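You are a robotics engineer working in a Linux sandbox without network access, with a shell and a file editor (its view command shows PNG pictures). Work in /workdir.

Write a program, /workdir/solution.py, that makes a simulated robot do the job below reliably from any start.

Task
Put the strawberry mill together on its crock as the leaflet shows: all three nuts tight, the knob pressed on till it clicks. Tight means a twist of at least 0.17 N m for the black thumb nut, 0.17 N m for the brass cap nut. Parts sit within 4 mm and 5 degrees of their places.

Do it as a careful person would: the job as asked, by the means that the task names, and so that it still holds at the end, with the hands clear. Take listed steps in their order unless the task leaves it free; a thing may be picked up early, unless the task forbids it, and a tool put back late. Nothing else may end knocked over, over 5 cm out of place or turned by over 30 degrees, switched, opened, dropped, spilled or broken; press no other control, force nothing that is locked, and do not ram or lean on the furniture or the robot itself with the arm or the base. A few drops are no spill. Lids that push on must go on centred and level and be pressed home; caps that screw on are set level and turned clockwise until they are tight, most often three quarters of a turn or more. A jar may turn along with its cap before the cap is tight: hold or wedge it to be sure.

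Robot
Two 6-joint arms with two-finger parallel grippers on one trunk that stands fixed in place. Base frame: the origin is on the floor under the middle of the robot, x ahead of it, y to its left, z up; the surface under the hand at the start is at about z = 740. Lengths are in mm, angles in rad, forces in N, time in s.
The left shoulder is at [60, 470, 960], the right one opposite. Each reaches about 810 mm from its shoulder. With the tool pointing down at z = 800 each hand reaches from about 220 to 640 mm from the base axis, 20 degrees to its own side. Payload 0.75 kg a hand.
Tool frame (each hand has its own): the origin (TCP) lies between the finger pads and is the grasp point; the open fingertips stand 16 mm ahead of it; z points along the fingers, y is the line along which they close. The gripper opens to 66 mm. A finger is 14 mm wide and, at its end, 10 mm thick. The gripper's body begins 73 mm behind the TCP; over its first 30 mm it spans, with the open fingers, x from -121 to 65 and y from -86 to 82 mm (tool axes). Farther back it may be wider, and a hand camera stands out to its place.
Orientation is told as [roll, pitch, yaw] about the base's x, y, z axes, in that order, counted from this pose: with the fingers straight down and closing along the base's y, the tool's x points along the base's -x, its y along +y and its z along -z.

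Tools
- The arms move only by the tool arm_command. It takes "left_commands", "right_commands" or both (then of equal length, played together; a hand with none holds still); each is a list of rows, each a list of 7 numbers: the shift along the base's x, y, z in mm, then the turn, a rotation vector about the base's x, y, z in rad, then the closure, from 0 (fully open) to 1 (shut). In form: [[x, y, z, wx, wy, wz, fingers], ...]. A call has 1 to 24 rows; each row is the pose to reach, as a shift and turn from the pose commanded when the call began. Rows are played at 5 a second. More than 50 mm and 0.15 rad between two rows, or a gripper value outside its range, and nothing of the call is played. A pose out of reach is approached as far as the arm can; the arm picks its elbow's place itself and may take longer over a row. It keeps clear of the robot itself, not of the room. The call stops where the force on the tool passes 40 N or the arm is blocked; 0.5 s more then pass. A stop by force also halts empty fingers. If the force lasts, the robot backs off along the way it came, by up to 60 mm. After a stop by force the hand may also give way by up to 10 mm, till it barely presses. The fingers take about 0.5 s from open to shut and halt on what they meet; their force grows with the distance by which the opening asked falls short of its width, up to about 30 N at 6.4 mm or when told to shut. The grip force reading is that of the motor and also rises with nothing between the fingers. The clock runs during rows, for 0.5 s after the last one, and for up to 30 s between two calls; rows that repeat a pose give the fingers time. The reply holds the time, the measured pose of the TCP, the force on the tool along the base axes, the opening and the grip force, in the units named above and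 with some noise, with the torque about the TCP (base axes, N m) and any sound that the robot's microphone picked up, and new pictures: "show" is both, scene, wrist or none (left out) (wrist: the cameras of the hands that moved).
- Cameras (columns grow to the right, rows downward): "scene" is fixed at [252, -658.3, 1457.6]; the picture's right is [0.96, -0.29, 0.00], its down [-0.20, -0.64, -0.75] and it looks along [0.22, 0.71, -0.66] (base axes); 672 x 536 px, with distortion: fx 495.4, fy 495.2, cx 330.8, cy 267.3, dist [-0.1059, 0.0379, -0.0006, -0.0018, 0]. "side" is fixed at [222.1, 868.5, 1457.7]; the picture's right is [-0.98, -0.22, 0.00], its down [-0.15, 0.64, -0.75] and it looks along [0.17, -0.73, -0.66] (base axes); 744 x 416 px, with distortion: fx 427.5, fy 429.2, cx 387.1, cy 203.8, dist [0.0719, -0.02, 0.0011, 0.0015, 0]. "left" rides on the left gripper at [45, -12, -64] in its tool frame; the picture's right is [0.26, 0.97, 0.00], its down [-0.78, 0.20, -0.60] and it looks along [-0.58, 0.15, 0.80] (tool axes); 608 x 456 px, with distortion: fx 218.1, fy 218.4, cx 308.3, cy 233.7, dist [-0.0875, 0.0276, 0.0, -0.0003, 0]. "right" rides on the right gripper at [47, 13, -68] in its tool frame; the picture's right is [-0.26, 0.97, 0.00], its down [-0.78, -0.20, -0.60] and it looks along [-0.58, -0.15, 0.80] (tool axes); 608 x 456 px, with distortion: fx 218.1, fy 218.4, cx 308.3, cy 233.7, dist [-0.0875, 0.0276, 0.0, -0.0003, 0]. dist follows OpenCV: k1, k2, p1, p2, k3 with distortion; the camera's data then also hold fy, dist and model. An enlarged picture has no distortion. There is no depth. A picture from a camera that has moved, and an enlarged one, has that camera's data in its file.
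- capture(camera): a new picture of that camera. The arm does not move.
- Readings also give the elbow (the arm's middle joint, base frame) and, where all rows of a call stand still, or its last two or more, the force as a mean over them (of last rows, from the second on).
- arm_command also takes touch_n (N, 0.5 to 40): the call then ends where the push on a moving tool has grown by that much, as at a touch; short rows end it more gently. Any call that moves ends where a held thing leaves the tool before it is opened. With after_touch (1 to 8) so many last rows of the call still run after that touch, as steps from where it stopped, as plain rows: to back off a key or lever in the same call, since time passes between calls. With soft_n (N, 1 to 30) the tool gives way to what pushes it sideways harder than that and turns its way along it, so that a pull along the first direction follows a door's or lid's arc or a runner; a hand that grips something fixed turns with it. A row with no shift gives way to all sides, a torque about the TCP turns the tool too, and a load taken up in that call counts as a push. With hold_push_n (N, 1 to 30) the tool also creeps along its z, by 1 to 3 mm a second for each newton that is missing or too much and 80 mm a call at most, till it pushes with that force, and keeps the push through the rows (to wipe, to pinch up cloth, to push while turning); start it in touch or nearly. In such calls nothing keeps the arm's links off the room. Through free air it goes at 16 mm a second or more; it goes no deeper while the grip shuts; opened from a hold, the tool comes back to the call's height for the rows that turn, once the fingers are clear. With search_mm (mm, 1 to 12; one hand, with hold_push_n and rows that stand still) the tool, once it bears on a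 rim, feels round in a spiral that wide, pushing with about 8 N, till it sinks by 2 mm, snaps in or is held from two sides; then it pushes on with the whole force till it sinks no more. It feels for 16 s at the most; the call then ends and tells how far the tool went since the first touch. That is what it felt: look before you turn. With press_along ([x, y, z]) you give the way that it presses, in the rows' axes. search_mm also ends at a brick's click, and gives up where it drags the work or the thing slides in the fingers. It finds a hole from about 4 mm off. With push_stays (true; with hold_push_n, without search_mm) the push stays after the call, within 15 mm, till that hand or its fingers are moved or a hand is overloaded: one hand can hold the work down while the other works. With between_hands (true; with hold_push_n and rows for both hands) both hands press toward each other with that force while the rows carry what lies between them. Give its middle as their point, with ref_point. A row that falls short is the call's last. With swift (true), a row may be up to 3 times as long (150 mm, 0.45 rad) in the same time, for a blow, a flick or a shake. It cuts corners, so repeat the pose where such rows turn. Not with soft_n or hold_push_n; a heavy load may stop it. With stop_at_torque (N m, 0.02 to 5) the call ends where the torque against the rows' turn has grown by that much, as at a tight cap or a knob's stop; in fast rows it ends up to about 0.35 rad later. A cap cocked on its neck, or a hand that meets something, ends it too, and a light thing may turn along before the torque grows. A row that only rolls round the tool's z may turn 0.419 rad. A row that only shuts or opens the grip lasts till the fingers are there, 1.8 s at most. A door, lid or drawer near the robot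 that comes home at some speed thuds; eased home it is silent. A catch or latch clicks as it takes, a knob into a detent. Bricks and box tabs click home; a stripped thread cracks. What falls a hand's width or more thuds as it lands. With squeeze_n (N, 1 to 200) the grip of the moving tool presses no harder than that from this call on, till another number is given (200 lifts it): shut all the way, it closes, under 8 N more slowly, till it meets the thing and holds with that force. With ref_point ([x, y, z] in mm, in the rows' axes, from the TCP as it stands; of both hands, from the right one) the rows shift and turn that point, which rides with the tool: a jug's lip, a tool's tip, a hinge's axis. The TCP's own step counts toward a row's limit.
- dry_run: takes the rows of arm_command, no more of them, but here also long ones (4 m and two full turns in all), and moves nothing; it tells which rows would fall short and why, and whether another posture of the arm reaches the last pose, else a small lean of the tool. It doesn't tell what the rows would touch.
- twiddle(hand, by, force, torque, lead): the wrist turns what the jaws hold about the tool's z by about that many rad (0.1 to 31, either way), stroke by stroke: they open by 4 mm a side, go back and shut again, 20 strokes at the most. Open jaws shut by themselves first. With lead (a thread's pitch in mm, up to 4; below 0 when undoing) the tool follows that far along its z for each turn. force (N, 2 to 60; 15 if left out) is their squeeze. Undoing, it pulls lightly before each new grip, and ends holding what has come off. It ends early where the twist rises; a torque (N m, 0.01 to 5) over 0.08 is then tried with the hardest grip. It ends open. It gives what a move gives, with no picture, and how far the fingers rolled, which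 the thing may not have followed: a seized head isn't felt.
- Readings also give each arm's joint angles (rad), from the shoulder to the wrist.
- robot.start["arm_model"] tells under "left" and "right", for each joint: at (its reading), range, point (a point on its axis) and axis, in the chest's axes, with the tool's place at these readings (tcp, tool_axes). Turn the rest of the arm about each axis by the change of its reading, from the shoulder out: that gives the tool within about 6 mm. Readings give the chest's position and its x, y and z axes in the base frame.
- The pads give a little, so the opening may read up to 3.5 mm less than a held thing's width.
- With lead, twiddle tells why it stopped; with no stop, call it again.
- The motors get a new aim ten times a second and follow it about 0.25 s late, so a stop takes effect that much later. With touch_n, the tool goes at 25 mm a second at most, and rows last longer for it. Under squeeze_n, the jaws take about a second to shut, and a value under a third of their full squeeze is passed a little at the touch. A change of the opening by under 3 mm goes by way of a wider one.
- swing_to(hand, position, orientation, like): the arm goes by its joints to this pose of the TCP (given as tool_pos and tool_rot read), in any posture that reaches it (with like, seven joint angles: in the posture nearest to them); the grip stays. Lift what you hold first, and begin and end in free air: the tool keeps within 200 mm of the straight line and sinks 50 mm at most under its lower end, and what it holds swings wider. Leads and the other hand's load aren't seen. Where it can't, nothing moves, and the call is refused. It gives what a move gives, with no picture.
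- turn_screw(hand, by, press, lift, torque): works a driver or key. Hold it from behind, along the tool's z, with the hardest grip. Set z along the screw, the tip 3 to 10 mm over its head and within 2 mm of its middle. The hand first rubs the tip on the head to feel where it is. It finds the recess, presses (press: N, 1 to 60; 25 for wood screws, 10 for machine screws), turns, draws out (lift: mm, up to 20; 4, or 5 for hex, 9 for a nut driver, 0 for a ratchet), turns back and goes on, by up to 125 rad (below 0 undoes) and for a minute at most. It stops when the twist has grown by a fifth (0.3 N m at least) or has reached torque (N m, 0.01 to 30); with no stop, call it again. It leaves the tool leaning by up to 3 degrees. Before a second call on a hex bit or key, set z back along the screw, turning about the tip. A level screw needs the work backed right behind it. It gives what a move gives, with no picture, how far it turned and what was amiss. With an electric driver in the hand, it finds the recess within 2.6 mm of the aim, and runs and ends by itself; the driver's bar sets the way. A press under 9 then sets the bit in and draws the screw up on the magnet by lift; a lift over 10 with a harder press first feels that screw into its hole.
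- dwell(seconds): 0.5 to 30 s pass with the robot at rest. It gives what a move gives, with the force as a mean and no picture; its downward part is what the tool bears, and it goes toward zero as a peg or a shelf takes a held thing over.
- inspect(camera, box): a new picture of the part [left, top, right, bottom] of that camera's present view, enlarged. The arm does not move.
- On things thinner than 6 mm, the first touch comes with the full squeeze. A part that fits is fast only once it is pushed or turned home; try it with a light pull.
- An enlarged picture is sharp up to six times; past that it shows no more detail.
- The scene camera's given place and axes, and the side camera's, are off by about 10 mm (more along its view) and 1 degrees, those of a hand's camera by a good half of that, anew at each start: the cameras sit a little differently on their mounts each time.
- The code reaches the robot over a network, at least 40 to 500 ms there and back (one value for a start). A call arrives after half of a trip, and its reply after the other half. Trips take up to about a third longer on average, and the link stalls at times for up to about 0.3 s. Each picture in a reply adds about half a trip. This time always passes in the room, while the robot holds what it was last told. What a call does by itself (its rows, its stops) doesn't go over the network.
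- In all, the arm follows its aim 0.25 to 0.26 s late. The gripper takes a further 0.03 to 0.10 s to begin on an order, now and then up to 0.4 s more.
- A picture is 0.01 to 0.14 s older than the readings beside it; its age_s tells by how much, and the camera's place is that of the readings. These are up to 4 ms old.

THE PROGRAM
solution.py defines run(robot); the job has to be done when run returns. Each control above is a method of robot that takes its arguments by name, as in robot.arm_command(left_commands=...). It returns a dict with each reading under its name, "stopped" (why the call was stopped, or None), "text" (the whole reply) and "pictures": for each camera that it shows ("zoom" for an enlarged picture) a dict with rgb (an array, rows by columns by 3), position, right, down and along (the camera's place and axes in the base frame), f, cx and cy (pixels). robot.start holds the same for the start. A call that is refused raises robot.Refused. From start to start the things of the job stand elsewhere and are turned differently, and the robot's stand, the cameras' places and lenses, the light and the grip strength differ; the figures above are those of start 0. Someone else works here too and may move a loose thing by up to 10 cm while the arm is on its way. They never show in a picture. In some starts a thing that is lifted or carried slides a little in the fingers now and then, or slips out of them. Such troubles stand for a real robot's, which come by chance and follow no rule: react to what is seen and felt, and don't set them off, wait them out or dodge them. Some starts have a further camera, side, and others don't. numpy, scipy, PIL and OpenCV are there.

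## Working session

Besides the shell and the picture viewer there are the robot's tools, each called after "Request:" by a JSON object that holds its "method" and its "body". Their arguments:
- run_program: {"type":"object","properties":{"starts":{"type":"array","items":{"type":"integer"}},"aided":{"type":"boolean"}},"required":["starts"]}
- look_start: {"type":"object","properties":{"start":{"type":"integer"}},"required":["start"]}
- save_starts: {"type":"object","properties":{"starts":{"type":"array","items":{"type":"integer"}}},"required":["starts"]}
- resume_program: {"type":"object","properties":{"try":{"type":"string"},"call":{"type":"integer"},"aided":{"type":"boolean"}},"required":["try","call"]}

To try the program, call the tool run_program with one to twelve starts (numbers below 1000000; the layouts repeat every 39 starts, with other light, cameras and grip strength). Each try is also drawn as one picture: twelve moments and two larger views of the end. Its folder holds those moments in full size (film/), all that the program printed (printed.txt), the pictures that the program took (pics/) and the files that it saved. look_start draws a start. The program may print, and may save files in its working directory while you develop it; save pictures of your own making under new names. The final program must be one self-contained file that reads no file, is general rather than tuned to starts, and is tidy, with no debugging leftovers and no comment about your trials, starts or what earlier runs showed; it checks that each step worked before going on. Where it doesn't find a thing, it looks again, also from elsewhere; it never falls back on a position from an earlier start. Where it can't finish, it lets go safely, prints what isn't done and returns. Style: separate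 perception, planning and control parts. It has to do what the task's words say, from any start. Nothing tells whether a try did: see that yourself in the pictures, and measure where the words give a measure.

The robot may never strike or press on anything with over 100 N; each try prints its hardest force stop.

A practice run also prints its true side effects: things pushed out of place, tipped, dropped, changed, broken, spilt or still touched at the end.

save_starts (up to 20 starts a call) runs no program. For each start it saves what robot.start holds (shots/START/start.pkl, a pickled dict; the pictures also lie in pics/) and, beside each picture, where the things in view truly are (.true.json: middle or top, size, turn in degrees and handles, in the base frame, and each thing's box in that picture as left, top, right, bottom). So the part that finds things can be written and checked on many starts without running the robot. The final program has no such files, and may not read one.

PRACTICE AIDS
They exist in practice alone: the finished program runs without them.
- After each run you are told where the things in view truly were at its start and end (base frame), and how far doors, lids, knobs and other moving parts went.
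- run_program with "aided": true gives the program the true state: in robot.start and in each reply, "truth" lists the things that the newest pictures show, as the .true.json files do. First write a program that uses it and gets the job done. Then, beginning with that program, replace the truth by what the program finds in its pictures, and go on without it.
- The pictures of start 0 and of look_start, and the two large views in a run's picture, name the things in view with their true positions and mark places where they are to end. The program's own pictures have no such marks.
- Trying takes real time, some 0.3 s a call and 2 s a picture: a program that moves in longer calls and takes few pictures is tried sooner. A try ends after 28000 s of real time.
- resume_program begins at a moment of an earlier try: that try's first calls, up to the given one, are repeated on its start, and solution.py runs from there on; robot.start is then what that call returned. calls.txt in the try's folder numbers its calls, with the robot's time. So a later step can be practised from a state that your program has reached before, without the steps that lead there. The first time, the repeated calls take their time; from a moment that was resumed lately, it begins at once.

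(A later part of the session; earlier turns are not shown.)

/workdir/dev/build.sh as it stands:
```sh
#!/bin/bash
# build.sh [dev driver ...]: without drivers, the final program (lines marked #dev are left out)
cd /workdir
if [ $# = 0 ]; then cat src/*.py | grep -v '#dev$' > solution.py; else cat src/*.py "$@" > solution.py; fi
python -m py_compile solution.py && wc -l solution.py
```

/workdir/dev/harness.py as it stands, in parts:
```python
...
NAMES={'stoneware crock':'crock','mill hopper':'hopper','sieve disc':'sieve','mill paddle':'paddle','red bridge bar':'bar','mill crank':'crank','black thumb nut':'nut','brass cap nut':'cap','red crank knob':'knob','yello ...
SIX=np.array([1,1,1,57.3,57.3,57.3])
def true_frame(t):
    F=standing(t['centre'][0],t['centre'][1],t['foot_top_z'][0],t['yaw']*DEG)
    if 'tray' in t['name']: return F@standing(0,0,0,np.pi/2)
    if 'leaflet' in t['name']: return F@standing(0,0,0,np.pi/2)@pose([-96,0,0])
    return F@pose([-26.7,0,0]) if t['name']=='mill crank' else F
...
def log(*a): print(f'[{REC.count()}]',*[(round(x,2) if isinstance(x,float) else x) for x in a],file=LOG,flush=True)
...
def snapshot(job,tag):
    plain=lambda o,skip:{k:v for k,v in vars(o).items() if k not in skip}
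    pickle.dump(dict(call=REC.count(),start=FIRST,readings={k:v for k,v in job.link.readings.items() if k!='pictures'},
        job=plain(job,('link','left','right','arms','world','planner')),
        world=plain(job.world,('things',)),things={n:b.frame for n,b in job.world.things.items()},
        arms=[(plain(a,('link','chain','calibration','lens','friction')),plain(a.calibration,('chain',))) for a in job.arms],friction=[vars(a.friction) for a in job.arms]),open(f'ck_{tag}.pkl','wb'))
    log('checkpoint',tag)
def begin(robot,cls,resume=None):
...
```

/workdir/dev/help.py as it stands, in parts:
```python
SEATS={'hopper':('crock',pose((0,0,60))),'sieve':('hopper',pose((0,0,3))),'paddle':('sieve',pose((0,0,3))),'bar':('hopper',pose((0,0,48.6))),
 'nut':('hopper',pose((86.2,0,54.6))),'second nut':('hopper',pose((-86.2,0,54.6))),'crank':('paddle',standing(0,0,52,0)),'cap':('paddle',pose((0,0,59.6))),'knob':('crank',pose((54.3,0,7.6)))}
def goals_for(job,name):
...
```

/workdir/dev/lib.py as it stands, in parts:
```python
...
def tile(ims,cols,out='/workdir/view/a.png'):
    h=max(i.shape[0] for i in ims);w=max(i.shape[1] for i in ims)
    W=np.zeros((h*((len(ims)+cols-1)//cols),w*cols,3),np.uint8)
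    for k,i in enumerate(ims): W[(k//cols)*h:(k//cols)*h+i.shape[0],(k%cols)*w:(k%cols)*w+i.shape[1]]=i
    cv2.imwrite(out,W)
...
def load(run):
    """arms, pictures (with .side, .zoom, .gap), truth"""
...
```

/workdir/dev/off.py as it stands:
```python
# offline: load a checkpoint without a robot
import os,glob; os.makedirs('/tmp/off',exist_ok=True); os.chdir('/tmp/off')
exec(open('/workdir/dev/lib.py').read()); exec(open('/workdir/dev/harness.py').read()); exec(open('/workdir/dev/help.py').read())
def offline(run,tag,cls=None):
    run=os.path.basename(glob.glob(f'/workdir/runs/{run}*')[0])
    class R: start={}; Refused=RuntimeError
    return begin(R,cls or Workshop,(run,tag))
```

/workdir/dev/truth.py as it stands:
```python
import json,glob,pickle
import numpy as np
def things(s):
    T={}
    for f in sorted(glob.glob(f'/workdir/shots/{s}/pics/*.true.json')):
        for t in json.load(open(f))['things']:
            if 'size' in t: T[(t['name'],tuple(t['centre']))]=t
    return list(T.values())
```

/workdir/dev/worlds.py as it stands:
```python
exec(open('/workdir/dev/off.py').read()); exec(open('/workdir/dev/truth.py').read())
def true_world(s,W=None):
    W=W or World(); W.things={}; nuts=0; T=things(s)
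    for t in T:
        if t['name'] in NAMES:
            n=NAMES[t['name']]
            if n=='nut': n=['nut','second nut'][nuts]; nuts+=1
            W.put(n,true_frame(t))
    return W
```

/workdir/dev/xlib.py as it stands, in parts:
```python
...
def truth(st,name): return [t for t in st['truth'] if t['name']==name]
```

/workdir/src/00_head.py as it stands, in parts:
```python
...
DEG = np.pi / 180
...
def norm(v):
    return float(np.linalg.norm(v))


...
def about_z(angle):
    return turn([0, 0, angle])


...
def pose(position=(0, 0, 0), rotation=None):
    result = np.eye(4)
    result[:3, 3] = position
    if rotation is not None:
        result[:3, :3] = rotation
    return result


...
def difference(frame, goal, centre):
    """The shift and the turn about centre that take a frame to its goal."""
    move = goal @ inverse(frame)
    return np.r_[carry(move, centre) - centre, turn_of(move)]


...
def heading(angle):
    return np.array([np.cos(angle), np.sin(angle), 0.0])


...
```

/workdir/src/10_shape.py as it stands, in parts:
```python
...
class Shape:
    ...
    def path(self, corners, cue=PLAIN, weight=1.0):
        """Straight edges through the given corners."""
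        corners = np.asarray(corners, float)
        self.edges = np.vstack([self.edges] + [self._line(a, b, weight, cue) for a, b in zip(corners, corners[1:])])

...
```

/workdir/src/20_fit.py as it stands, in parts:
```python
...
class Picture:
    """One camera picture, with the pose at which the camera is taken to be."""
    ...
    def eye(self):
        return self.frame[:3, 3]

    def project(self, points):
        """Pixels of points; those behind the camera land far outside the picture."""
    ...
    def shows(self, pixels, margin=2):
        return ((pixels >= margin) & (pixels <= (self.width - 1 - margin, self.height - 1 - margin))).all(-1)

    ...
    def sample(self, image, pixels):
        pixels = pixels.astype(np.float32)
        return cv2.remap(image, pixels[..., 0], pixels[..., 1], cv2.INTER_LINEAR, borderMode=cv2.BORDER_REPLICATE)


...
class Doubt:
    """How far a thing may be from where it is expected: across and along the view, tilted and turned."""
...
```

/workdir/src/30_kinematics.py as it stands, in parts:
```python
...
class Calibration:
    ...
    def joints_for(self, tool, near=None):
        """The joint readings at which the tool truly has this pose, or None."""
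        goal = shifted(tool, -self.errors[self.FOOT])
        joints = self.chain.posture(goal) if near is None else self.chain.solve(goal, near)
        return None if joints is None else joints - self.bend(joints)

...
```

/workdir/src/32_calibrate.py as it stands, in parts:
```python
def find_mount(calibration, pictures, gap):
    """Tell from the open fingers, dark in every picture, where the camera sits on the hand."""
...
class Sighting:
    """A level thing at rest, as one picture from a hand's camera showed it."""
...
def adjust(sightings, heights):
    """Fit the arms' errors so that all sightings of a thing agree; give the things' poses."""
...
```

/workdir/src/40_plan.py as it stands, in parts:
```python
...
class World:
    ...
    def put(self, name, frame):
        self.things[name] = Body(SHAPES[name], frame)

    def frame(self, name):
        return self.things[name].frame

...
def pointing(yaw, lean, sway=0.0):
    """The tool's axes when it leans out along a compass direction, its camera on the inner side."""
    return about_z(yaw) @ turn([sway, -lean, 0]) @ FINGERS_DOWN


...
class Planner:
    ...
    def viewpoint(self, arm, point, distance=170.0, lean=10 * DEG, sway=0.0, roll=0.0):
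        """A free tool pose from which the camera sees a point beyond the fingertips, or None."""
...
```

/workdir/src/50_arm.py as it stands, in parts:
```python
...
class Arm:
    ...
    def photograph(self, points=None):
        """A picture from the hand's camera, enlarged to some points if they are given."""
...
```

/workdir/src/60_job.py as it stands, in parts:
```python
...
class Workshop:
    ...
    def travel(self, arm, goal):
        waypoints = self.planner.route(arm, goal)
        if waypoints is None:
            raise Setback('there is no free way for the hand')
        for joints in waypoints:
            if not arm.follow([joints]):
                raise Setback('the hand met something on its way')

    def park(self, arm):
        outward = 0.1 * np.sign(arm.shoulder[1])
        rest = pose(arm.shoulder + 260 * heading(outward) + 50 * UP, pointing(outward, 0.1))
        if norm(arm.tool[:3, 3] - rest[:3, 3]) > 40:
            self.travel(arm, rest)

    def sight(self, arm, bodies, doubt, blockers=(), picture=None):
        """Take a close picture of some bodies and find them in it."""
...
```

View /workdir/view/a.png

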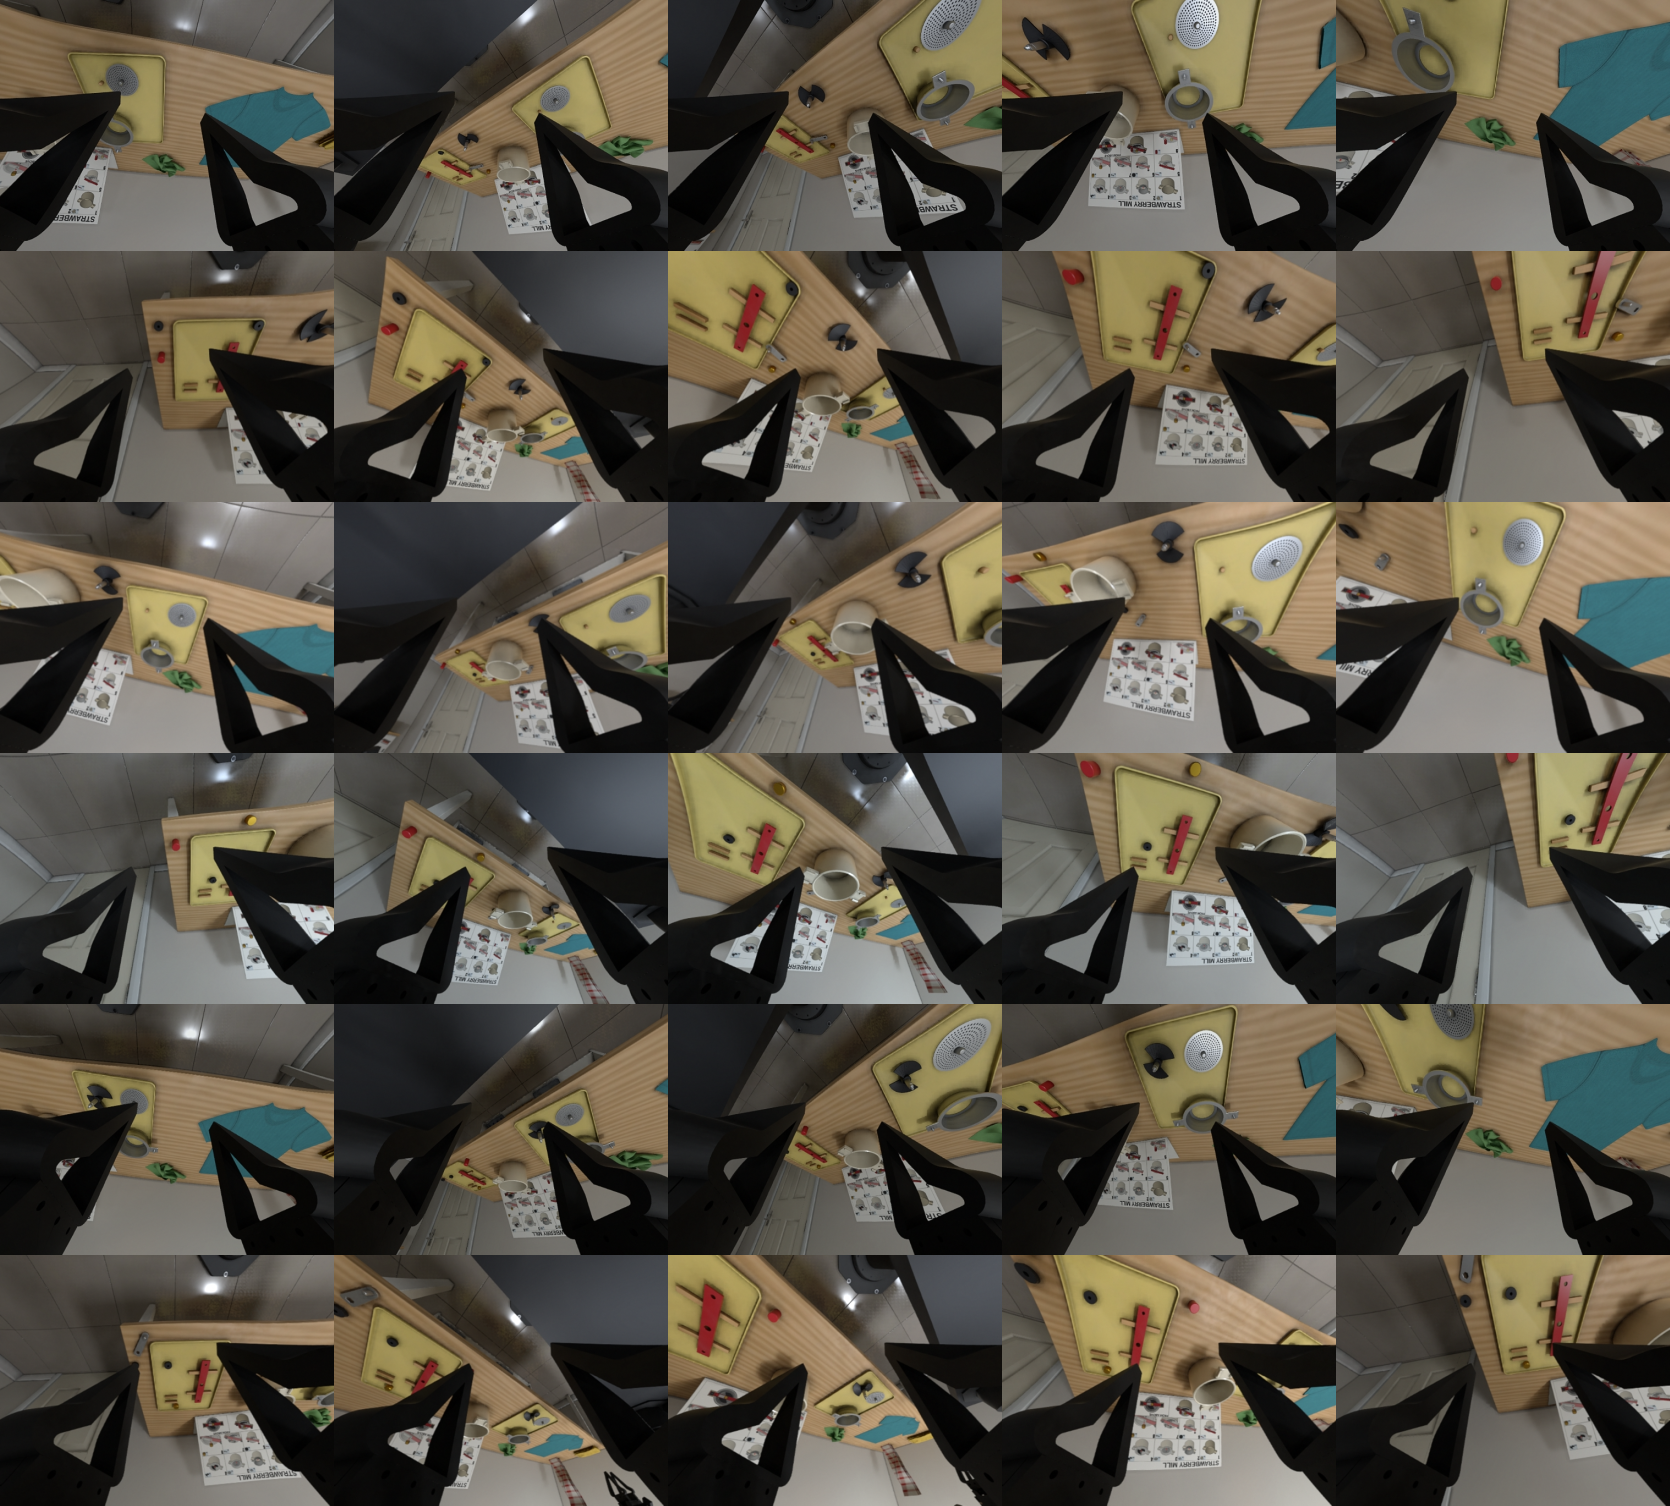

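```bash
cd /workdir; cat > dev/s1.py <<'EOF'
exec(open('/workdir/dev/lib.py').read())
arms,pics,T=load('008_start1')
G=np.stack(np.meshgrid(np.arange(230,740,20),np.arange(-560,640,20),[750.]),-1).reshape(-1,3)
cands=[]
for side,A in arms.items():
    P=[p for p in pics if p.side==side and not p.zoom]
    light=np.max([cv2.cvtColor(p.rgb,cv2.COLOR_RGB2GRAY) for p in P],0); dark=(light<0.45*np.median(light[:150])).astype(np.uint8)
    dark=cv2.dilate(cv2.morphologyEx(dark,cv2.MORPH_CLOSE,np.ones((71,71),np.uint8)),np.ones((41,41),np.uint8)).astype(np.float32)
    sg=1 if side=='right' else -1; p=copy.copy(P[0])
    for r,az,lean,roll in itertools.product((300,380,460,540,600),(0,10,20,30,40,50,60),(-10,0,10,20,30),(0,90,-90,160,-160)):
        tool=pose(np.r_[(A.shoulder+r*heading(sg*az*DEG))[:2],1010],pointing(sg*az*DEG,lean*DEG)@about_z(-sg*roll*DEG))
        q=A.calibration.joints_for(tool)
        if q is None or abs(tool[1,3]-0)<40 and tool[0,3]<300: continue
        p.frame=tool@A.calibration.mount; px=p.project(G); ok=p.shows(px,25)&(p.sample(dark,px[None])[0]<.5)
        d=G-p.eye; n=np.linalg.norm(d,axis=1); cands.append((side,(r,az,lean,roll),ok*(-d[:,2]/n)**2*330/n))
by={(s,k):v for s,k,v in cands}; keys=[k for s,k,v in cands if s=='left' and ('right',k) in by]; print(len(keys))
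def value(ks):
    V=np.sort([by[s,k] for k in ks for s in arms],0); return np.mean(np.sqrt(V[-1])+.6*np.sqrt(V[-2])+.2*np.sqrt(V[-3] if len(V)>2 else 0)),V
old=[(380,0,10,0),(540,10,20,0),(380,30,10,0),(600,40,30,0),(460,60,10,0)]
def show(ks):
    v,V=value(ks); print(ks,round(v,3),np.percentile(V[-1],(0,2,10,50)),np.percentile(V[-2],(0,2,10,50)))
show([k for k in old if k in keys])
for n,allowed in((4,keys),(5,keys),(5,[k for k in keys if k[3]==0]),(5,[k for k in keys if k[3] in(0,90)]),(5,[k for k in keys if k[3] in(0,-90)])):
    ks=[]
    for i in range(n): ks.append(max(allowed,key=lambda k:value(ks+[k])[0]))
    for it in range(2):
        for i in range(n): ks[i]=max(allowed,key=lambda k:value(ks[:i]+ks[i+1:]+[k])[0])
    show(ks)
EOF
python dev/s1.py
```

```text
735
[(380, 0, 10, 0), (540, 10, 20, 0), (380, 30, 10, 0), (600, 40, 30, 0), (460, 60, 10, 0)] 1.058 [0.   0.   0.   0.68] [0.   0.   0.   0.42]
[(300, 0, -10, 90), (600, 40, 30, 160), (460, 10, 20, -160), (380, 30, -10, 0)] 1.369 [0.04 0.32 0.54 0.8 ] [0.   0.07 0.2  0.5 ]
[(300, 0, -10, 90), (600, 40, 30, 160), (460, 20, 20, -160), (300, 30, 20, -160), (540, 0, 10, -160)] 1.456 [0.07 0.4  0.61 0.85] [0.02 0.22 0.39 0.6 ]
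[(540, 40, 0, 0), (380, 40, -10, 0), (300, 20, -10, 0), (540, 20, 0, 0), (300, 0, -10, 0)] 1.384 [0.23 0.28 0.42 0.81] [0.   0.   0.28 0.56]
[(460, 0, -10, 90), (540, 40, 0, 90), (380, 30, -10, 0), (300, 10, -10, 0), (540, 20, 0, 0)] 1.419 [0.24 0.32 0.57 0.85] [0.   0.04 0.29 0.52]
[(460, 50, -10, 0), (460, 30, -10, 0), (300, 20, -10, 0), (540, 20, 0, 0), (300, 0, -10, 0)] 1.386 [0.24 0.28 0.42 0.81] [0.   0.   0.26 0.59]
```

```bash
cd /workdir; cat > dev/e16.py <<'EOF'
STATIONS=((300,0,-10),(530,15,0),(530,42,0),(400,45,-10),(300,22,-10))
def save_pic(p,tag,**k):
    pickle.dump(dict(pic={a:v for a,v in vars(p).items() if a not in('_tones','rgb')},png=cv2.imencode('.png',p.rgb)[1].tobytes(),**k),open(tag+'.pkl','wb'))
def main(robot):
    job=begin(robot,Workshop); W=job.world; TR={}
    def note():
        for t in REC.truth:
            if t['name'] in NAMES and 'size' in t and 'yaw' in t:
                n=NAMES[t['name']]
                if n=='nut' and 'nut' in TR and norm(np.subtract(TR['nut']['centre'],t['centre']))>20: n='second nut'
                TR[n]=t; 
                if n not in('crock','hopper','bar') or n not in W.things: W.put(n,true_frame(t))
    note(); S=[]; H=dict(crock=740,hopper=744,bar=756); pics={}
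    for A in job.arms: job.park(A)
    for A in job.arms:
        sg=1 if A.side=='right' else -1; pics[A.side]=[]
        for r,az,lean in STATIONS:
            az=sg*az*DEG; job.travel(A,pose(np.r_[(A.shoulder+r*heading(az))[:2],1010],pointing(az,lean*DEG))); pics[A.side].append(A.photograph()); note()
        log(find_mount(A.calibration,pics[A.side],A.gap),A.calibration.errors[12:18])
        for p in pics[A.side]: p.raw=A.calibration.tool(p.joints)@A.calibration.mount
        anchor='hopper' if sg<0 else 'bar'; n=0
        for name,dist,lean,sway,roll in((anchor,190,0,0,0),(anchor,150,30,0,0),(anchor,130,15,15,80),(anchor,130,15,-15,-80),(anchor,120,15,0,150),('crock',150,10,0,0),('crock',110,25,0,-sg*70)):
            G=job.planner.viewpoint(A,W.things[name].middle,dist,lean*DEG,sway*DEG,roll*DEG)
            if G is None: log('no view',name,lean,sway,roll); continue
            job.travel(A,G)
            if n in(0,5): p=A.photograph(); save_pic(p,f'first_{A.side}_{name}',tool=A.tool,gap=A.gap)
            fit=job.sight(A,[W.things[name]],Doubt(45,20,7*DEG,9*DEG) if n<3 else Doubt(20,10,3*DEG,4*DEG)); n+=1; note()
            if fit.score<.3: continue
            s=Sighting(A.calibration,fit.picture,name,fit.move@W.frame(name),fit); S.append(s)
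            for k,F in adjust(S,H).items(): W.put(k,F)
        job.park(A)
    log('misfits',[round(s.misfit) for s in S])
    for n in H: log(n,difference(true_frame(TR[n]),W.frame(n),W.frame(n)[:3,3])*SIX)
    for A in job.arms:
        for k,p in enumerate(pics[A.side]):
            p.frame=A.calibration.tool(p.joints)@A.calibration.mount; save_pic(p,f'survey_{A.side}_{k}')
    snapshot(job,'cal'); pickle.dump(TR,open('truth.pkl','wb'))
    for A in job.arms:
        for n in('sieve','paddle','crank','knob','cap','nut','second nut'):
            if n not in TR: log('no truth',n); continue
            P=np.array(TR[n]['centre'])
            if min(job.arms,key=lambda a:norm(P-a.shoulder)) is not A: continue
            G=job.planner.viewpoint(A,P,130,0)
            if G is None: log('no view',n); continue
            job.travel(A,G); r=60 if n in('sieve','paddle','crank') else 35
            p=A.photograph(P+np.vstack([np.eye(3),-np.eye(3)])*r); note(); save_pic(p,f'near_{n}',tool=A.tool,gap=A.gap,truth=TR[n])
        job.park(A)
    print('time',job.link.readings['time'],'misfits',[round(s.misfit) for s in S])
EOF
dev/build.sh dev/harness.py dev/help.py dev/e16.py
```

```text
1829 solution.py
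```

Request:
{"method": "run_program", "body": {"starts": [1,2,3,4,6,7,8,10,11,13,14,16], "aided": true}}

```text
start 1: the program ran to its end; ended at 157 s after 77 calls; force stops 0; side effects: none; picture: runs/031_start1/film.png
truly, at the start (base frame, mm): stoneware crock middle [573.0, 48.0, 795.0], turned -13.0 degrees; mill hopper middle [579.0, 278.0, 775.0], turned -178.0 degrees; sieve disc middle [407.0, 312.0, 754.0], turned -94.0 degrees; mill paddle middle [375.0, -37.0, 773.0], turned 12.0 degrees; red bridge bar middle [505.0, -255.0, 759.0], turned 0.0 degrees; mill crank middle [545.0, -158.0, 761.0], turned -117.0 degrees; black thumb nut middle [361.0, -203.0, 751.0], turned 86.0 degrees; black thumb nut middle [357.0, -462.0, 747.0], turned -163.0 degrees; brass cap nut middle [626.0, -144.0, 748.0], turned 124.0 degrees; red crank knob middle [447.0, -463.0, 757.0], turned -23.0 degrees; yellow hopper tray middle [498.0, 319.0, 749.0], turned -84.0 degrees; yellow crank tray middle [505.0, -305.0, 748.0], turned -90.0 degrees
truly, at the end (base frame, mm): stoneware crock middle [573.0, 48.0, 795.0], turned -13.0 degrees; mill hopper middle [579.0, 278.0, 775.0], turned -178.0 degrees; sieve disc middle [407.0, 312.0, 754.0], turned -94.0 degrees; mill paddle middle [375.0, -37.0, 773.0], turned 12.0 degrees; red bridge bar middle [505.0, -255.0, 759.0], turned 0.0 degrees; mill crank middle [545.0, -158.0, 761.0], turned -117.0 degrees; black thumb nut middle [361.0, -203.0, 751.0], turned 86.0 degrees; black thumb nut middle [357.0, -462.0, 747.0], turned -163.0 degrees; brass cap nut middle [626.0, -144.0, 748.0], turned 124.0 degrees; red crank knob middle [447.0, -463.0, 757.0], turned -23.0 degrees; yellow hopper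 tray middle [498.0, 319.0, 749.0], turned -84.0 degrees; yellow crank tray middle [505.0, -305.0, 748.0], turned -90.0 degrees
time 157.2 misfits [0, 0, 0, 1, 1, 0, 0, 1, 2, 179, 1, 2, 1, 0]

start 2: the program ran to its end; ended at 149 s after 77 calls; force stops 0; side effects: none; picture: runs/031_start2/film.png
truly, at the start (base frame, mm): stoneware crock middle [545.0, 156.0, 795.0], turned 105.0 degrees; mill hopper middle [533.0, 482.0, 775.0], turned -107.0 degrees; sieve disc middle [363.0, 539.0, 754.0], turned 88.0 degrees; mill paddle middle [309.0, 232.0, 773.0], turned 137.0 degrees; red bridge bar middle [440.0, -85.0, 759.0], turned 2.0 degrees; mill crank middle [294.0, -183.0, 765.0], turned 62.0 degrees; black thumb nut middle [339.0, -225.0, 751.0], turned 102.0 degrees; black thumb nut middle [419.0, -305.0, 747.0], turned -33.0 degrees; brass cap nut middle [408.0, 62.0, 748.0], turned -114.0 degrees; red crank knob middle [522.0, -36.0, 761.0], turned 94.0 degrees; yellow crank tray middle [442.0, -135.0, 748.0], turned -88.0 degrees; yellow hopper tray middle [446.0, 481.0, 749.0], turned -92.0 degrees
truly, at the end (base frame, mm): stoneware crock middle [545.0, 156.0, 795.0], turned 105.0 degrees; mill hopper middle [533.0, 482.0, 775.0], turned -107.0 degrees; sieve disc middle [363.0, 539.0, 754.0], turned 88.0 degrees; mill paddle middle [309.0, 232.0, 773.0], turned 137.0 degrees; red bridge bar middle [440.0, -85.0, 759.0], turned 2.0 degrees; mill crank middle [294.0, -183.0, 765.0], turned 62.0 degrees; black thumb nut middle [339.0, -225.0, 751.0], turned 102.0 degrees; black thumb nut middle [419.0, -305.0, 747.0], turned -33.0 degrees; brass cap nut middle [408.0, 62.0, 748.0], turned -114.0 degrees; red crank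 knob middle [522.0, -36.0, 761.0], turned 94.0 degrees; yellow hopper tray middle [446.0, 481.0, 749.0], turned -92.0 degrees
time 148.9 misfits [1, 0, 0, 1, 1, 1, 1, 3, 2, 432, 1, 0, 1, 1]

start 3: the program ran to its end; ended at 157 s after 77 calls; force stops 0; side effects: none; picture: runs/031_start3/film.png
truly, at the start (base frame, mm): stoneware crock middle [402.0, -48.0, 795.0], turned 46.0 degrees; mill hopper middle [502.0, 350.0, 775.0], turned -91.0 degrees; sieve disc middle [348.0, 408.0, 754.0], turned 89.0 degrees; mill paddle middle [444.0, 152.0, 773.0], turned 88.0 degrees; red bridge bar middle [455.0, -255.0, 759.0], turned 0.0 degrees; mill crank middle [473.0, -213.0, 764.0], turned 1.0 degrees; black thumb nut middle [498.0, -462.0, 747.0], turned 139.0 degrees; black thumb nut middle [324.0, -240.0, 751.0], turned 155.0 degrees; brass cap nut middle [639.0, -236.0, 748.0], turned 140.0 degrees; red crank knob middle [642.0, -453.0, 757.0], turned -43.0 degrees; yellow crank tray middle [455.0, -305.0, 748.0], turned -90.0 degrees; yellow hopper tray middle [432.0, 352.0, 749.0], turned -91.0 degrees
truly, at the end (base frame, mm): stoneware crock middle [402.0, -48.0, 795.0], turned 46.0 degrees; mill hopper middle [502.0, 350.0, 775.0], turned -91.0 degrees; sieve disc middle [348.0, 408.0, 754.0], turned 89.0 degrees; mill paddle middle [444.0, 152.0, 773.0], turned 88.0 degrees; red bridge bar middle [455.0, -255.0, 759.0], turned 0.0 degrees; mill crank middle [473.0, -213.0, 764.0], turned 1.0 degrees; black thumb nut middle [498.0, -462.0, 747.0], turned 139.0 degrees; black thumb nut middle [324.0, -240.0, 751.0], turned 155.0 degrees; brass cap nut middle [639.0, -236.0, 748.0], turned 140.0 degrees; red crank knob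 middle [642.0, -453.0, 757.0], turned -43.0 degrees; yellow hopper tray middle [432.0, 352.0, 749.0], turned -91.0 degrees; yellow crank tray middle [455.0, -305.0, 748.0], turned -90.0 degrees
time 157.1 misfits [0, 0, 1, 1, 1, 1, 0, 2, 2, 172, 1, 2, 1, 0]

start 4: the program ran to its end; ended at 160 s after 77 calls; force stops 0; side effects: none; picture: runs/031_start4/film.png
truly, at the start (base frame, mm): stoneware crock middle [504.0, 98.0, 795.0], turned 93.0 degrees; mill hopper middle [524.0, 448.0, 775.0], turned -78.0 degrees; sieve disc middle [361.0, 468.0, 754.0], turned 102.0 degrees; mill paddle middle [368.0, 351.0, 777.0], turned 44.0 degrees; red bridge bar middle [455.0, -205.0, 759.0], turned 0.0 degrees; mill crank middle [352.0, -94.0, 753.0], turned 174.0 degrees; black thumb nut middle [599.0, -195.0, 751.0], turned -8.0 degrees; black thumb nut middle [362.0, -155.0, 751.0], turned -115.0 degrees; brass cap nut middle [266.0, -325.0, 748.0], turned -109.0 degrees; red crank knob middle [407.0, -42.0, 757.0], turned -118.0 degrees; yellow crank tray middle [455.0, -255.0, 748.0], turned -90.0 degrees; yellow hopper tray middle [456.0, 433.0, 749.0], turned -78.0 degrees
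truly, at the end (base frame, mm): stoneware crock middle [504.0, 98.0, 795.0], turned 93.0 degrees; mill hopper middle [524.0, 448.0, 775.0], turned -78.0 degrees; sieve disc middle [361.0, 468.0, 754.0], turned 102.0 degrees; mill paddle middle [368.0, 351.0, 777.0], turned 44.0 degrees; red bridge bar middle [455.0, -205.0, 759.0], turned 0.0 degrees; mill crank middle [352.0, -94.0, 753.0], turned 174.0 degrees; black thumb nut middle [599.0, -195.0, 751.0], turned -8.0 degrees; black thumb nut middle [362.0, -155.0, 751.0], turned -115.0 degrees; brass cap nut middle [266.0, -325.0, 748.0], turned -109.0 degrees; red crank knob middle [407.0, -42.0, 757.0], turned -118.0 degrees; yellow hopper tray middle [456.0, 433.0, 749.0], turned -78.0 degrees; yellow crank tray middle [455.0, -255.0, 748.0], turned -90.0 degrees
time 159.9 misfits [1, 0, 3, 1, 2, 0, 1, 2, 3, 226, 2, 2, 0, 0]

start 6: the program ran to its end; ended at 145 s after 77 calls; force stops 0; side effects: none; picture: runs/031_start6/film.png
truly, at the start (base frame, mm): stoneware crock middle [505.0, -32.0, 795.0], turned -122.0 degrees; mill hopper middle [589.0, 306.0, 775.0], turned 95.0 degrees; sieve disc middle [398.0, 334.0, 754.0], turned 156.0 degrees; mill paddle middle [405.0, 205.0, 777.0], turned -89.0 degrees; red bridge bar middle [505.0, -305.0, 759.0], turned 0.0 degrees; mill crank middle [491.0, -213.0, 760.0], turned -160.0 degrees; black thumb nut middle [622.0, -383.0, 751.0], turned -75.0 degrees; black thumb nut middle [318.0, -205.0, 747.0], turned -171.0 degrees; brass cap nut middle [331.0, -344.0, 748.0], turned 165.0 degrees; red crank knob middle [663.0, -146.0, 757.0], turned -92.0 degrees; yellow hopper tray middle [489.0, 263.0, 749.0], turned -89.0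 degrees; yellow crank tray middle [505.0, -355.0, 748.0], turned -90.0 degrees
truly, at the end (base frame, mm): stoneware crock middle [505.0, -32.0, 795.0], turned -122.0 degrees; mill hopper middle [589.0, 306.0, 775.0], turned 95.0 degrees; sieve disc middle [398.0, 334.0, 754.0], turned 156.0 degrees; mill paddle middle [405.0, 205.0, 777.0], turned -89.0 degrees; red bridge bar middle [505.0, -305.0, 759.0], turned 0.0 degrees; mill crank middle [491.0, -213.0, 760.0], turned -160.0 degrees; black thumb nut middle [622.0, -383.0, 751.0], turned -75.0 degrees; black thumb nut middle [318.0, -205.0, 747.0], turned -171.0 degrees; brass cap nut middle [331.0, -344.0, 748.0], turned 165.0 degrees; red crank knob middle [663.0, -146.0, 757.0], turned -92.0 degrees; yellow crank tray middle [505.0, -355.0, 748.0], turned -90.0 degrees; yellow hopper tray middle [489.0, 263.0, 749.0], turned -89.0 degrees
time 145.1 misfits [1, 0, 1, 4, 2, 1, 1, 1, 3, 161, 1, 2, 2, 1]

start 7: the program ran to its end; ended at 171 s after 77 calls; force stops 0; side effects: none; picture: runs/031_start7/film.png
truly, at the start (base frame, mm): stoneware crock middle [472.0, 14.0, 795.0], turned 94.0 degrees; mill hopper middle [660.0, 385.0, 775.0], turned 10.0 degrees; sieve disc middle [472.0, 438.0, 754.0], turned 93.0 degrees; mill paddle middle [406.0, 203.0, 773.0], turned 114.0 degrees; red bridge bar middle [555.0, -205.0, 759.0], turned 0.0 degrees; mill crank middle [640.0, 36.0, 753.0], turned 135.0 degrees; black thumb nut middle [565.0, -293.0, 751.0], turned 118.0 degrees; black thumb nut middle [585.0, -9.0, 747.0], turned 146.0 degrees; brass cap nut middle [367.0, -217.0, 748.0], turned 120.0 degrees; red crank knob middle [413.0, -417.0, 757.0], turned -19.0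 degrees; yellow crank tray middle [555.0, -255.0, 748.0], turned -90.0 degrees
truly, at the end (base frame, mm): stoneware crock middle [472.0, 14.0, 795.0], turned 94.0 degrees; mill hopper middle [660.0, 385.0, 775.0], turned 10.0 degrees; sieve disc middle [472.0, 438.0, 754.0], turned 93.0 degrees; mill paddle middle [406.0, 203.0, 773.0], turned 114.0 degrees; red bridge bar middle [555.0, -205.0, 759.0], turned 0.0 degrees; mill crank middle [640.0, 36.0, 753.0], turned 135.0 degrees; black thumb nut middle [565.0, -293.0, 751.0], turned 118.0 degrees; black thumb nut middle [585.0, -9.0, 747.0], turned 146.0 degrees; brass cap nut middle [367.0, -217.0, 748.0], turned 120.0 degrees; red crank knob middle [413.0, -417.0, 757.0], turned -19.0 degrees; yellow hopper tray middle [560.0, 388.0, 749.0], turned -87.0 degrees; yellow crank tray middle [555.0, -255.0, 748.0], turned -90.0 degrees
time 171.3 misfits [2, 1, 2, 3, 3, 2, 2, 1, 2, 167, 1, 1, 316, 3]

start 8: the program ran to its end; ended at 158 s after 77 calls; force stops 0; side effects: none; picture: runs/031_start8/film.png
truly, at the start (base frame, mm): stoneware crock middle [548.0, -36.0, 795.0], turned -29.0 degrees; mill hopper middle [620.0, 289.0, 775.0], turned -95.0 degrees; sieve disc middle [470.0, 356.0, 754.0], turned 85.0 degrees; mill paddle middle [430.0, 246.0, 777.0], turned -117.0 degrees; red bridge bar middle [555.0, -305.0, 759.0], turned 0.0 degrees; mill crank middle [443.0, -450.0, 763.0], turned -106.0 degrees; black thumb nut middle [424.0, -335.0, 751.0], turned 148.0 degrees; black thumb nut middle [625.0, -455.0, 751.0], turned 7.0 degrees; brass cap nut middle [528.0, -502.0, 748.0], turned -87.0 degrees; red crank knob middle [576.0, -516.0, 757.0], turned 30.0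 degrees; yellow crank tray middle [555.0, -355.0, 748.0], turned -90.0 degrees; yellow hopper tray middle [551.0, 294.0, 749.0], turned -95.0 degrees
truly, at the end (base frame, mm): stoneware crock middle [548.0, -36.0, 795.0], turned -29.0 degrees; mill hopper middle [620.0, 289.0, 775.0], turned -95.0 degrees; sieve disc middle [470.0, 356.0, 754.0], turned 85.0 degrees; mill paddle middle [430.0, 246.0, 777.0], turned -117.0 degrees; red bridge bar middle [555.0, -305.0, 759.0], turned 0.0 degrees; mill crank middle [443.0, -450.0, 763.0], turned -106.0 degrees; black thumb nut middle [424.0, -335.0, 751.0], turned 148.0 degrees; black thumb nut middle [625.0, -455.0, 751.0], turned 7.0 degrees; brass cap nut middle [528.0, -502.0, 748.0], turned -87.0 degrees; red crank knob middle [576.0, -516.0, 757.0], turned 30.0 degrees; yellow crank tray middle [555.0, -355.0, 748.0], turned -90.0 degrees; yellow hopper tray middle [551.0, 294.0, 749.0], turned -95.0 degrees
time 158.0 misfits [1, 1, 1, 1, 2, 1, 1, 1, 3, 194, 3, 2, 0, 1]

start 10: the program ran to its end; ended at 145 s after 77 calls; force stops 0; side effects: none; picture: runs/031_start10/film.png
truly, at the start (base frame, mm): stoneware crock middle [557.0, 0.0, 795.0], turned -1.0 degrees; mill hopper middle [705.0, 357.0, 775.0], turned -76.0 degrees; sieve disc middle [538.0, 388.0, 754.0], turned 168.0 degrees; mill paddle middle [451.0, 143.0, 773.0], turned -174.0 degrees; red bridge bar middle [596.0, -273.0, 759.0], turned -1.0 degrees; mill crank middle [578.0, -186.0, 757.0], turned 176.0 degrees; black thumb nut middle [452.0, -164.0, 747.0], turned 56.0 degrees; black thumb nut middle [491.0, -362.0, 751.0], turned -46.0 degrees; brass cap nut middle [505.0, -313.0, 752.0], turned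 91.0 degrees; red crank knob middle [623.0, -121.0, 757.0], turned -65.0 degrees; yellow crank tray middle [595.0, -323.0, 748.0], turned -91.0 degrees; yellow hopper tray middle [600.0, 334.0, 749.0], turned -91.0 degrees
truly, at the end (base frame, mm): stoneware crock middle [557.0, 0.0, 795.0], turned -1.0 degrees; mill hopper middle [705.0, 357.0, 775.0], turned -76.0 degrees; sieve disc middle [538.0, 388.0, 754.0], turned 168.0 degrees; mill paddle middle [451.0, 143.0, 773.0], turned -174.0 degrees; red bridge bar middle [596.0, -273.0, 759.0], turned -1.0 degrees; mill crank middle [578.0, -186.0, 757.0], turned 176.0 degrees; black thumb nut middle [452.0, -164.0, 747.0], turned 56.0 degrees; black thumb nut middle [491.0, -362.0, 751.0], turned -46.0 degrees; brass cap nut middle [505.0, -313.0, 752.0], turned 91.0 degrees; red crank knob middle [623.0, -121.0, 757.0], turned -65.0 degrees; yellow crank tray middle [595.0, -323.0, 748.0], turned -91.0 degrees; yellow hopper tray middle [600.0, 334.0, 749.0], turned -91.0 degrees
time 144.9 misfits [1, 1, 1, 1, 1, 1, 1, 1, 4, 159, 1, 2, 3, 2]

start 11: the program ran to its end; ended at 151 s after 78 calls; force stops 0; side effects: none; picture: runs/031_start11/film.png
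truly, at the start (base frame, mm): stoneware crock middle [505.0, 28.0, 795.0], turned 89.0 degrees; mill hopper middle [589.0, 426.0, 775.0], turned -73.0 degrees; sieve disc middle [403.0, 467.0, 754.0], turned 95.0 degrees; mill paddle middle [413.0, 356.0, 777.0], turned -85.0 degrees; red bridge bar middle [507.0, -209.0, 759.0], turned -5.0 degrees; mill crank middle [634.0, -59.0, 753.0], turned 128.0 degrees; black thumb nut middle [518.0, -277.0, 751.0], turned 130.0 degrees; black thumb nut middle [440.0, -150.0, 751.0], turned 18.0 degrees; brass cap nut middle [464.0, -271.0, 752.0], turned 80.0 degrees; red crank knob middle [339.0, -3.0, 757.0], turned 180.0 degrees; yellow crank tray middle [503.0, -259.0, 748.0], turned -95.0 degrees
truly, at the end (base frame, mm): stoneware crock middle [505.0, 28.0, 795.0], turned 89.0 degrees; mill hopper middle [589.0, 426.0, 775.0], turned -73.0 degrees; sieve disc middle [403.0, 467.0, 754.0], turned 95.0 degrees; mill paddle middle [413.0, 356.0, 777.0], turned -85.0 degrees; red bridge bar middle [507.0, -209.0, 759.0], turned -5.0 degrees; mill crank middle [634.0, -59.0, 753.0], turned 128.0 degrees; black thumb nut middle [518.0, -277.0, 751.0], turned 130.0 degrees; black thumb nut middle [440.0, -150.0, 751.0], turned 18.0 degrees; brass cap nut middle [464.0, -271.0, 752.0], turned 80.0 degrees; red crank knob middle [339.0, -3.0, 757.0], turned 180.0 degrees; yellow hopper tray middle [493.0, 420.0, 749.0], turned -85.0 degrees; yellow crank tray middle [503.0, -259.0, 748.0], turned -95.0 degrees
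time 150.7 misfits [1, 0, 1, 0, 1, 0, 1, 1, 2, 234, 1, 1, 0, 0]

start 13: the program ran to its end; ended at 145 s after 77 calls; force stops 0; side effects: none; picture: runs/031_start13/film.png
truly, at the start (base frame, mm): stoneware crock middle [493.0, 13.0, 795.0], turned 145.0 degrees; mill hopper middle [531.0, 389.0, 775.0], turned -84.0 degrees; sieve disc middle [380.0, 439.0, 754.0], turned -102.0 degrees; mill paddle middle [383.0, 318.0, 777.0], turned -84.0 degrees; red bridge bar middle [455.0, -255.0, 759.0], turned 0.0 degrees; mill crank middle [339.0, -365.0, 757.0], turned -164.0 degrees; black thumb nut middle [320.0, -131.0, 747.0], turned -54.0 degrees; black thumb nut middle [528.0, -455.0, 747.0], turned 22.0 degrees; brass cap nut middle [629.0, -277.0, 748.0], turned -128.0 degrees; red crank knob middle [299.0, -79.0, 757.0], turned -163.0 degrees; yellow crank tray middle [455.0, -305.0, 748.0], turned -90.0 degrees; yellow hopper tray middle [462.0, 383.0, 749.0], turned -84.0 degrees; mill leaflet middle [739.0, 15.0, 873.0], turned -88.0 degrees
truly, at the end (base frame, mm): stoneware crock middle [493.0, 13.0, 795.0], turned 145.0 degrees; mill hopper middle [531.0, 389.0, 775.0], turned -84.0 degrees; sieve disc middle [380.0, 439.0, 754.0], turned -102.0 degrees; mill paddle middle [383.0, 318.0, 777.0], turned -84.0 degrees; red bridge bar middle [455.0, -255.0, 759.0], turned 0.0 degrees; mill crank middle [339.0, -365.0, 757.0], turned -164.0 degrees; black thumb nut middle [320.0, -131.0, 747.0], turned -54.0 degrees; black thumb nut middle [528.0, -455.0, 747.0], turned 22.0 degrees; brass cap nut middle [629.0, -277.0, 748.0], turned -128.0 degrees; red crank knob middle [299.0, -79.0, 757.0], turned -163.0 degrees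; yellow hopper tray middle [462.0, 383.0, 749.0], turned -84.0 degrees; yellow crank tray middle [455.0, -305.0, 748.0], turned -90.0 degrees
time 144.6 misfits [2, 0, 2, 1, 1, 0, 1, 3, 2, 165, 2, 2, 78, 26]

start 14: the program ran to its end; ended at 166 s after 77 calls; force stops 0; side effects: none; picture: runs/031_start14/film.png
truly, at the start (base frame, mm): stoneware crock middle [556.0, -97.0, 795.0], turned 0.0 degrees; mill hopper middle [640.0, 313.0, 775.0], turned 150.0 degrees; sieve disc middle [437.0, 307.0, 754.0], turned -122.0 degrees; mill paddle middle [416.0, 92.0, 773.0], turned -134.0 degrees; red bridge bar middle [555.0, -305.0, 759.0], turned 0.0 degrees; mill crank middle [474.0, -370.0, 757.0], turned -83.0 degrees; black thumb nut middle [562.0, -405.0, 751.0], turned -120.0 degrees; black thumb nut middle [694.0, -126.0, 747.0], turned 9.0 degrees; brass cap nut middle [485.0, -519.0, 748.0], turned -62.0 degrees; red crank knob middle [746.0, -375.0, 757.0], turned 162.0 degrees; teal t-shirt middle [614.0, 780.0, 742.0]; yellow crank tray middle [555.0, -355.0, 748.0], turned -90.0 degrees; yellow hopper tray middle [548.0, 292.0, 749.0], turned -90.0 degrees
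truly, at the end (base frame, mm): stoneware crock middle [556.0, -97.0, 795.0], turned 0.0 degrees; mill hopper middle [640.0, 313.0, 775.0], turned 150.0 degrees; sieve disc middle [437.0, 307.0, 754.0], turned -122.0 degrees; mill paddle middle [416.0, 92.0, 773.0], turned -134.0 degrees; red bridge bar middle [555.0, -305.0, 759.0], turned 0.0 degrees; mill crank middle [474.0, -370.0, 757.0], turned -83.0 degrees; black thumb nut middle [562.0, -405.0, 751.0], turned -120.0 degrees; black thumb nut middle [694.0, -126.0, 747.0], turned 9.0 degrees; brass cap nut middle [485.0, -519.0, 748.0], turned -62.0 degrees; red crank knob middle [746.0, -375.0, 757.0], turned 162.0 degrees; yellow crank tray middle [555.0, -355.0, 748.0], turned -90.0 degrees; yellow hopper tray middle [548.0, 292.0, 749.0], turned -90.0 degrees
time 166.3 misfits [2, 3, 1, 3, 2, 1, 0, 1, 1, 170, 1, 2, 1, 0]

start 16: the program ran to its end; ended at 146 s after 77 calls; force stops 0; side effects: none; picture: runs/031_start16/film.png
truly, at the start (base frame, mm): stoneware crock middle [608.0, -47.0, 795.0], turned -167.0 degrees; mill hopper middle [626.0, 288.0, 775.0], turned -88.0 degrees; sieve disc middle [452.0, 300.0, 754.0], turned 86.0 degrees; mill paddle middle [445.0, 189.0, 777.0], turned -94.0 degrees; red bridge bar middle [555.0, -305.0, 759.0], turned 0.0 degrees; mill crank middle [403.0, -499.0, 753.0], turned 149.0 degrees; black thumb nut middle [472.0, -424.0, 751.0], turned 62.0 degrees; black thumb nut middle [471.0, -530.0, 747.0], turned 163.0 degrees; brass cap nut middle [683.0, -394.0, 752.0], turned -101.0 degrees; red crank knob middle [420.0, -196.0, 757.0], turned -115.0 degrees; yellow crank tray middle [555.0, -355.0, 748.0], turned -90.0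 degrees; yellow hopper tray middle [534.0, 240.0, 749.0], turned -94.0 degrees
truly, at the end (base frame, mm): stoneware crock middle [608.0, -47.0, 795.0], turned -167.0 degrees; mill hopper middle [626.0, 288.0, 775.0], turned -88.0 degrees; sieve disc middle [452.0, 300.0, 754.0], turned 86.0 degrees; mill paddle middle [445.0, 189.0, 777.0], turned -94.0 degrees; red bridge bar middle [555.0, -305.0, 759.0], turned 0.0 degrees; mill crank middle [403.0, -499.0, 753.0], turned 149.0 degrees; black thumb nut middle [472.0, -424.0, 751.0], turned 62.0 degrees; black thumb nut middle [471.0, -530.0, 747.0], turned 163.0 degrees; brass cap nut middle [683.0, -394.0, 752.0], turned -101.0 degrees; red crank knob middle [420.0, -196.0, 757.0], turned -115.0 degrees; yellow crank tray middle [555.0, -355.0, 748.0], turned -90.0 degrees; yellow hopper tray middle [534.0, 240.0, 749.0], turned -94.0 degrees
time 146.1 misfits [1, 1, 1, 2, 1, 1, 1, 1, 2, 135, 3, 1, 1, 0]
```

```bash
cd /workdir; for d in runs/031_*; do echo $(basename $d) $(grep -E '\] (crock|hopper|bar) \[' $d/log.txt | sed 's/\[[0-9]*\] //; s/  */ /g' | tr '\n' ' ') $(grep -c 'no ' $d/log.txt); done; cat > dev/d0.py <<'EOF'
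exec(open('/workdir/dev/worlds.py').read())
def loadpic(f):
    d=pickle.load(open(f,'rb')); p=Picture.__new__(Picture); vars(p).update(d['pic']); p._tones={}
    p.rgb=cv2.imdecode(np.frombuffer(d['png'],np.uint8),1); d['p']=p; return d
def survey(run):
    return {s:[loadpic(f)['p'] for f in sorted(glob.glob(f'/workdir/runs/{run}/survey_{s}_*.pkl'))] for s in('left','right')},pickle.load(open(f'/workdir/runs/{run}/truth.pkl','rb'))
RUNS=sorted((os.path.basename(r) for r in glob.glob('/workdir/runs/031_*')),key=lambda r:int(r[9:]))
EOF
cat > /tmp/a.py <<'EOF'
exec(open('/workdir/dev/d0.py').read())
ims=[]
G=np.stack(np.meshgrid(np.arange(900,150,-2.5),np.arange(700,-650,-2.5),[748.],indexing='ij'),-1)[:,:,0]
for run in RUNS[:9]:
    P,T=survey(run); acc=0; tot=1e-9
    for s in P:
        light=np.max([cv2.cvtColor(p.rgb,cv2.COLOR_RGB2GRAY) for p in P[s]],0); dark=(light<0.45*np.median(light[:150])).astype(np.uint8)
        dark=cv2.dilate(dark,np.ones((15,15),np.uint8)).astype(np.float32)
        for p in P[s]:
            px=p.project(G); d=G-p.eye; w=(p.shows(px)&(p.sample(dark,px)<.1))*(-d[...,2]/np.linalg.norm(d,axis=-1))**20
            acc=acc+w[...,None]*p.sample(p.rgb,px); tot=tot+w[...,None]
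    ims.append((acc/tot)[:,:,::-1].astype(np.uint8))
for r in ('031_start1','031_start2','031_start8'):
    f=sorted(glob.glob(f'/workdir/runs/{r}/fit*bar.jpg'))[2]; ims.append(cv2.resize(cv2.imread(f),(400,300)))
tile(ims,3)
EOF
python /tmp/a.py
```

```text
031_start1 crock [-0.06 -2.24 0.29 0. 0. -0.58] hopper [ 0.7 -2.75 0.18 0. 0. -0.01] bar [-0.65 -2.64 -0.55 0. 0. -0.39] 0
031_start10 crock [ 4.71 -7.48 0.42 0. 0. -0.23] hopper [ 8.62 -8.72 0.46 0. 0. -0.88] bar [ 1.41 -8.56 -0.89 0. 0. -0.7 ] 0
031_start11 crock [-5.47 -1.54 0.07 0. 0. 0.07] hopper [-6.41 -0.8 0.95 0. 0. 0.49] bar [-6.46 -1.58 -1.15 0. 0. 0.58] 0
031_start13 crock [-2.35 -4.14 -0.65 0. 0. -0.44] hopper [ 2.48 -3.38 0.94 0. 0. -0.49] bar [-4.25 -3.98 -0.5 0. 0. -0.63] 0
031_start14 crock [-5.23 1.22 -0.11 0. 0. -0.3 ] hopper [-5.55 2.26 -0.04 0. 0. 0.48] bar [-4.4 1.05 0.04 0. 0. 0.17] 0
031_start16 crock [ 3.95 -1.77 -0.23 0. 0. -0.26] hopper [ 6.72 -2.36 -0.06 0. 0. -0.82] bar [ 3.95 -2.77 0.32 0. 0. -0.67] 0
031_start2 crock [ 1.76 -4.63 -0.09 0. 0. -0.85] hopper [ 5.5 -4.28 0.55 0. 0. -0.19] bar [-0.33 -4.12 -0.49 0. 0. -0.14] 0
031_start3 crock [1.34 0.98 0.21 0. 0. 0.04] hopper [-0.16 1.71 -0.67 0. 0. 0.06] bar [2.31 0.53 0.42 0. 0. 0.13] 0
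031_start4 crock [-0.3 -0.41 -0.51 0. 0. 1. ] hopper [-1.1 0.07 0.93 0. 0. 1.06] bar [ 0.87 0.35 -0.44 0. 0. 0.44] 0
031_start6 crock [ 5.41 -0.84 -0.13 0. 0. 0.31] hopper [4.28 1.22 0.52 0. 0. 0.1 ] bar [ 6.51 -0.52 -0.59 0. 0. 0.52] 0
031_start7 crock [ 0.51 -6.43 -1.2 0. 0. 0.14] hopper [ 5.22 -6.27 1.86 0. 0. 0.14] bar [ 0.73 -6.17 -0.77 0. 0. 0.05] 0
031_start8 crock [ 3.37 1.44 -0.28 0. 0. 0.78] hopper [1.49 2. 0.64 0. 0. 0.83] bar [ 3.29 1.13 -0.47 0. 0. 0.49] 0
```

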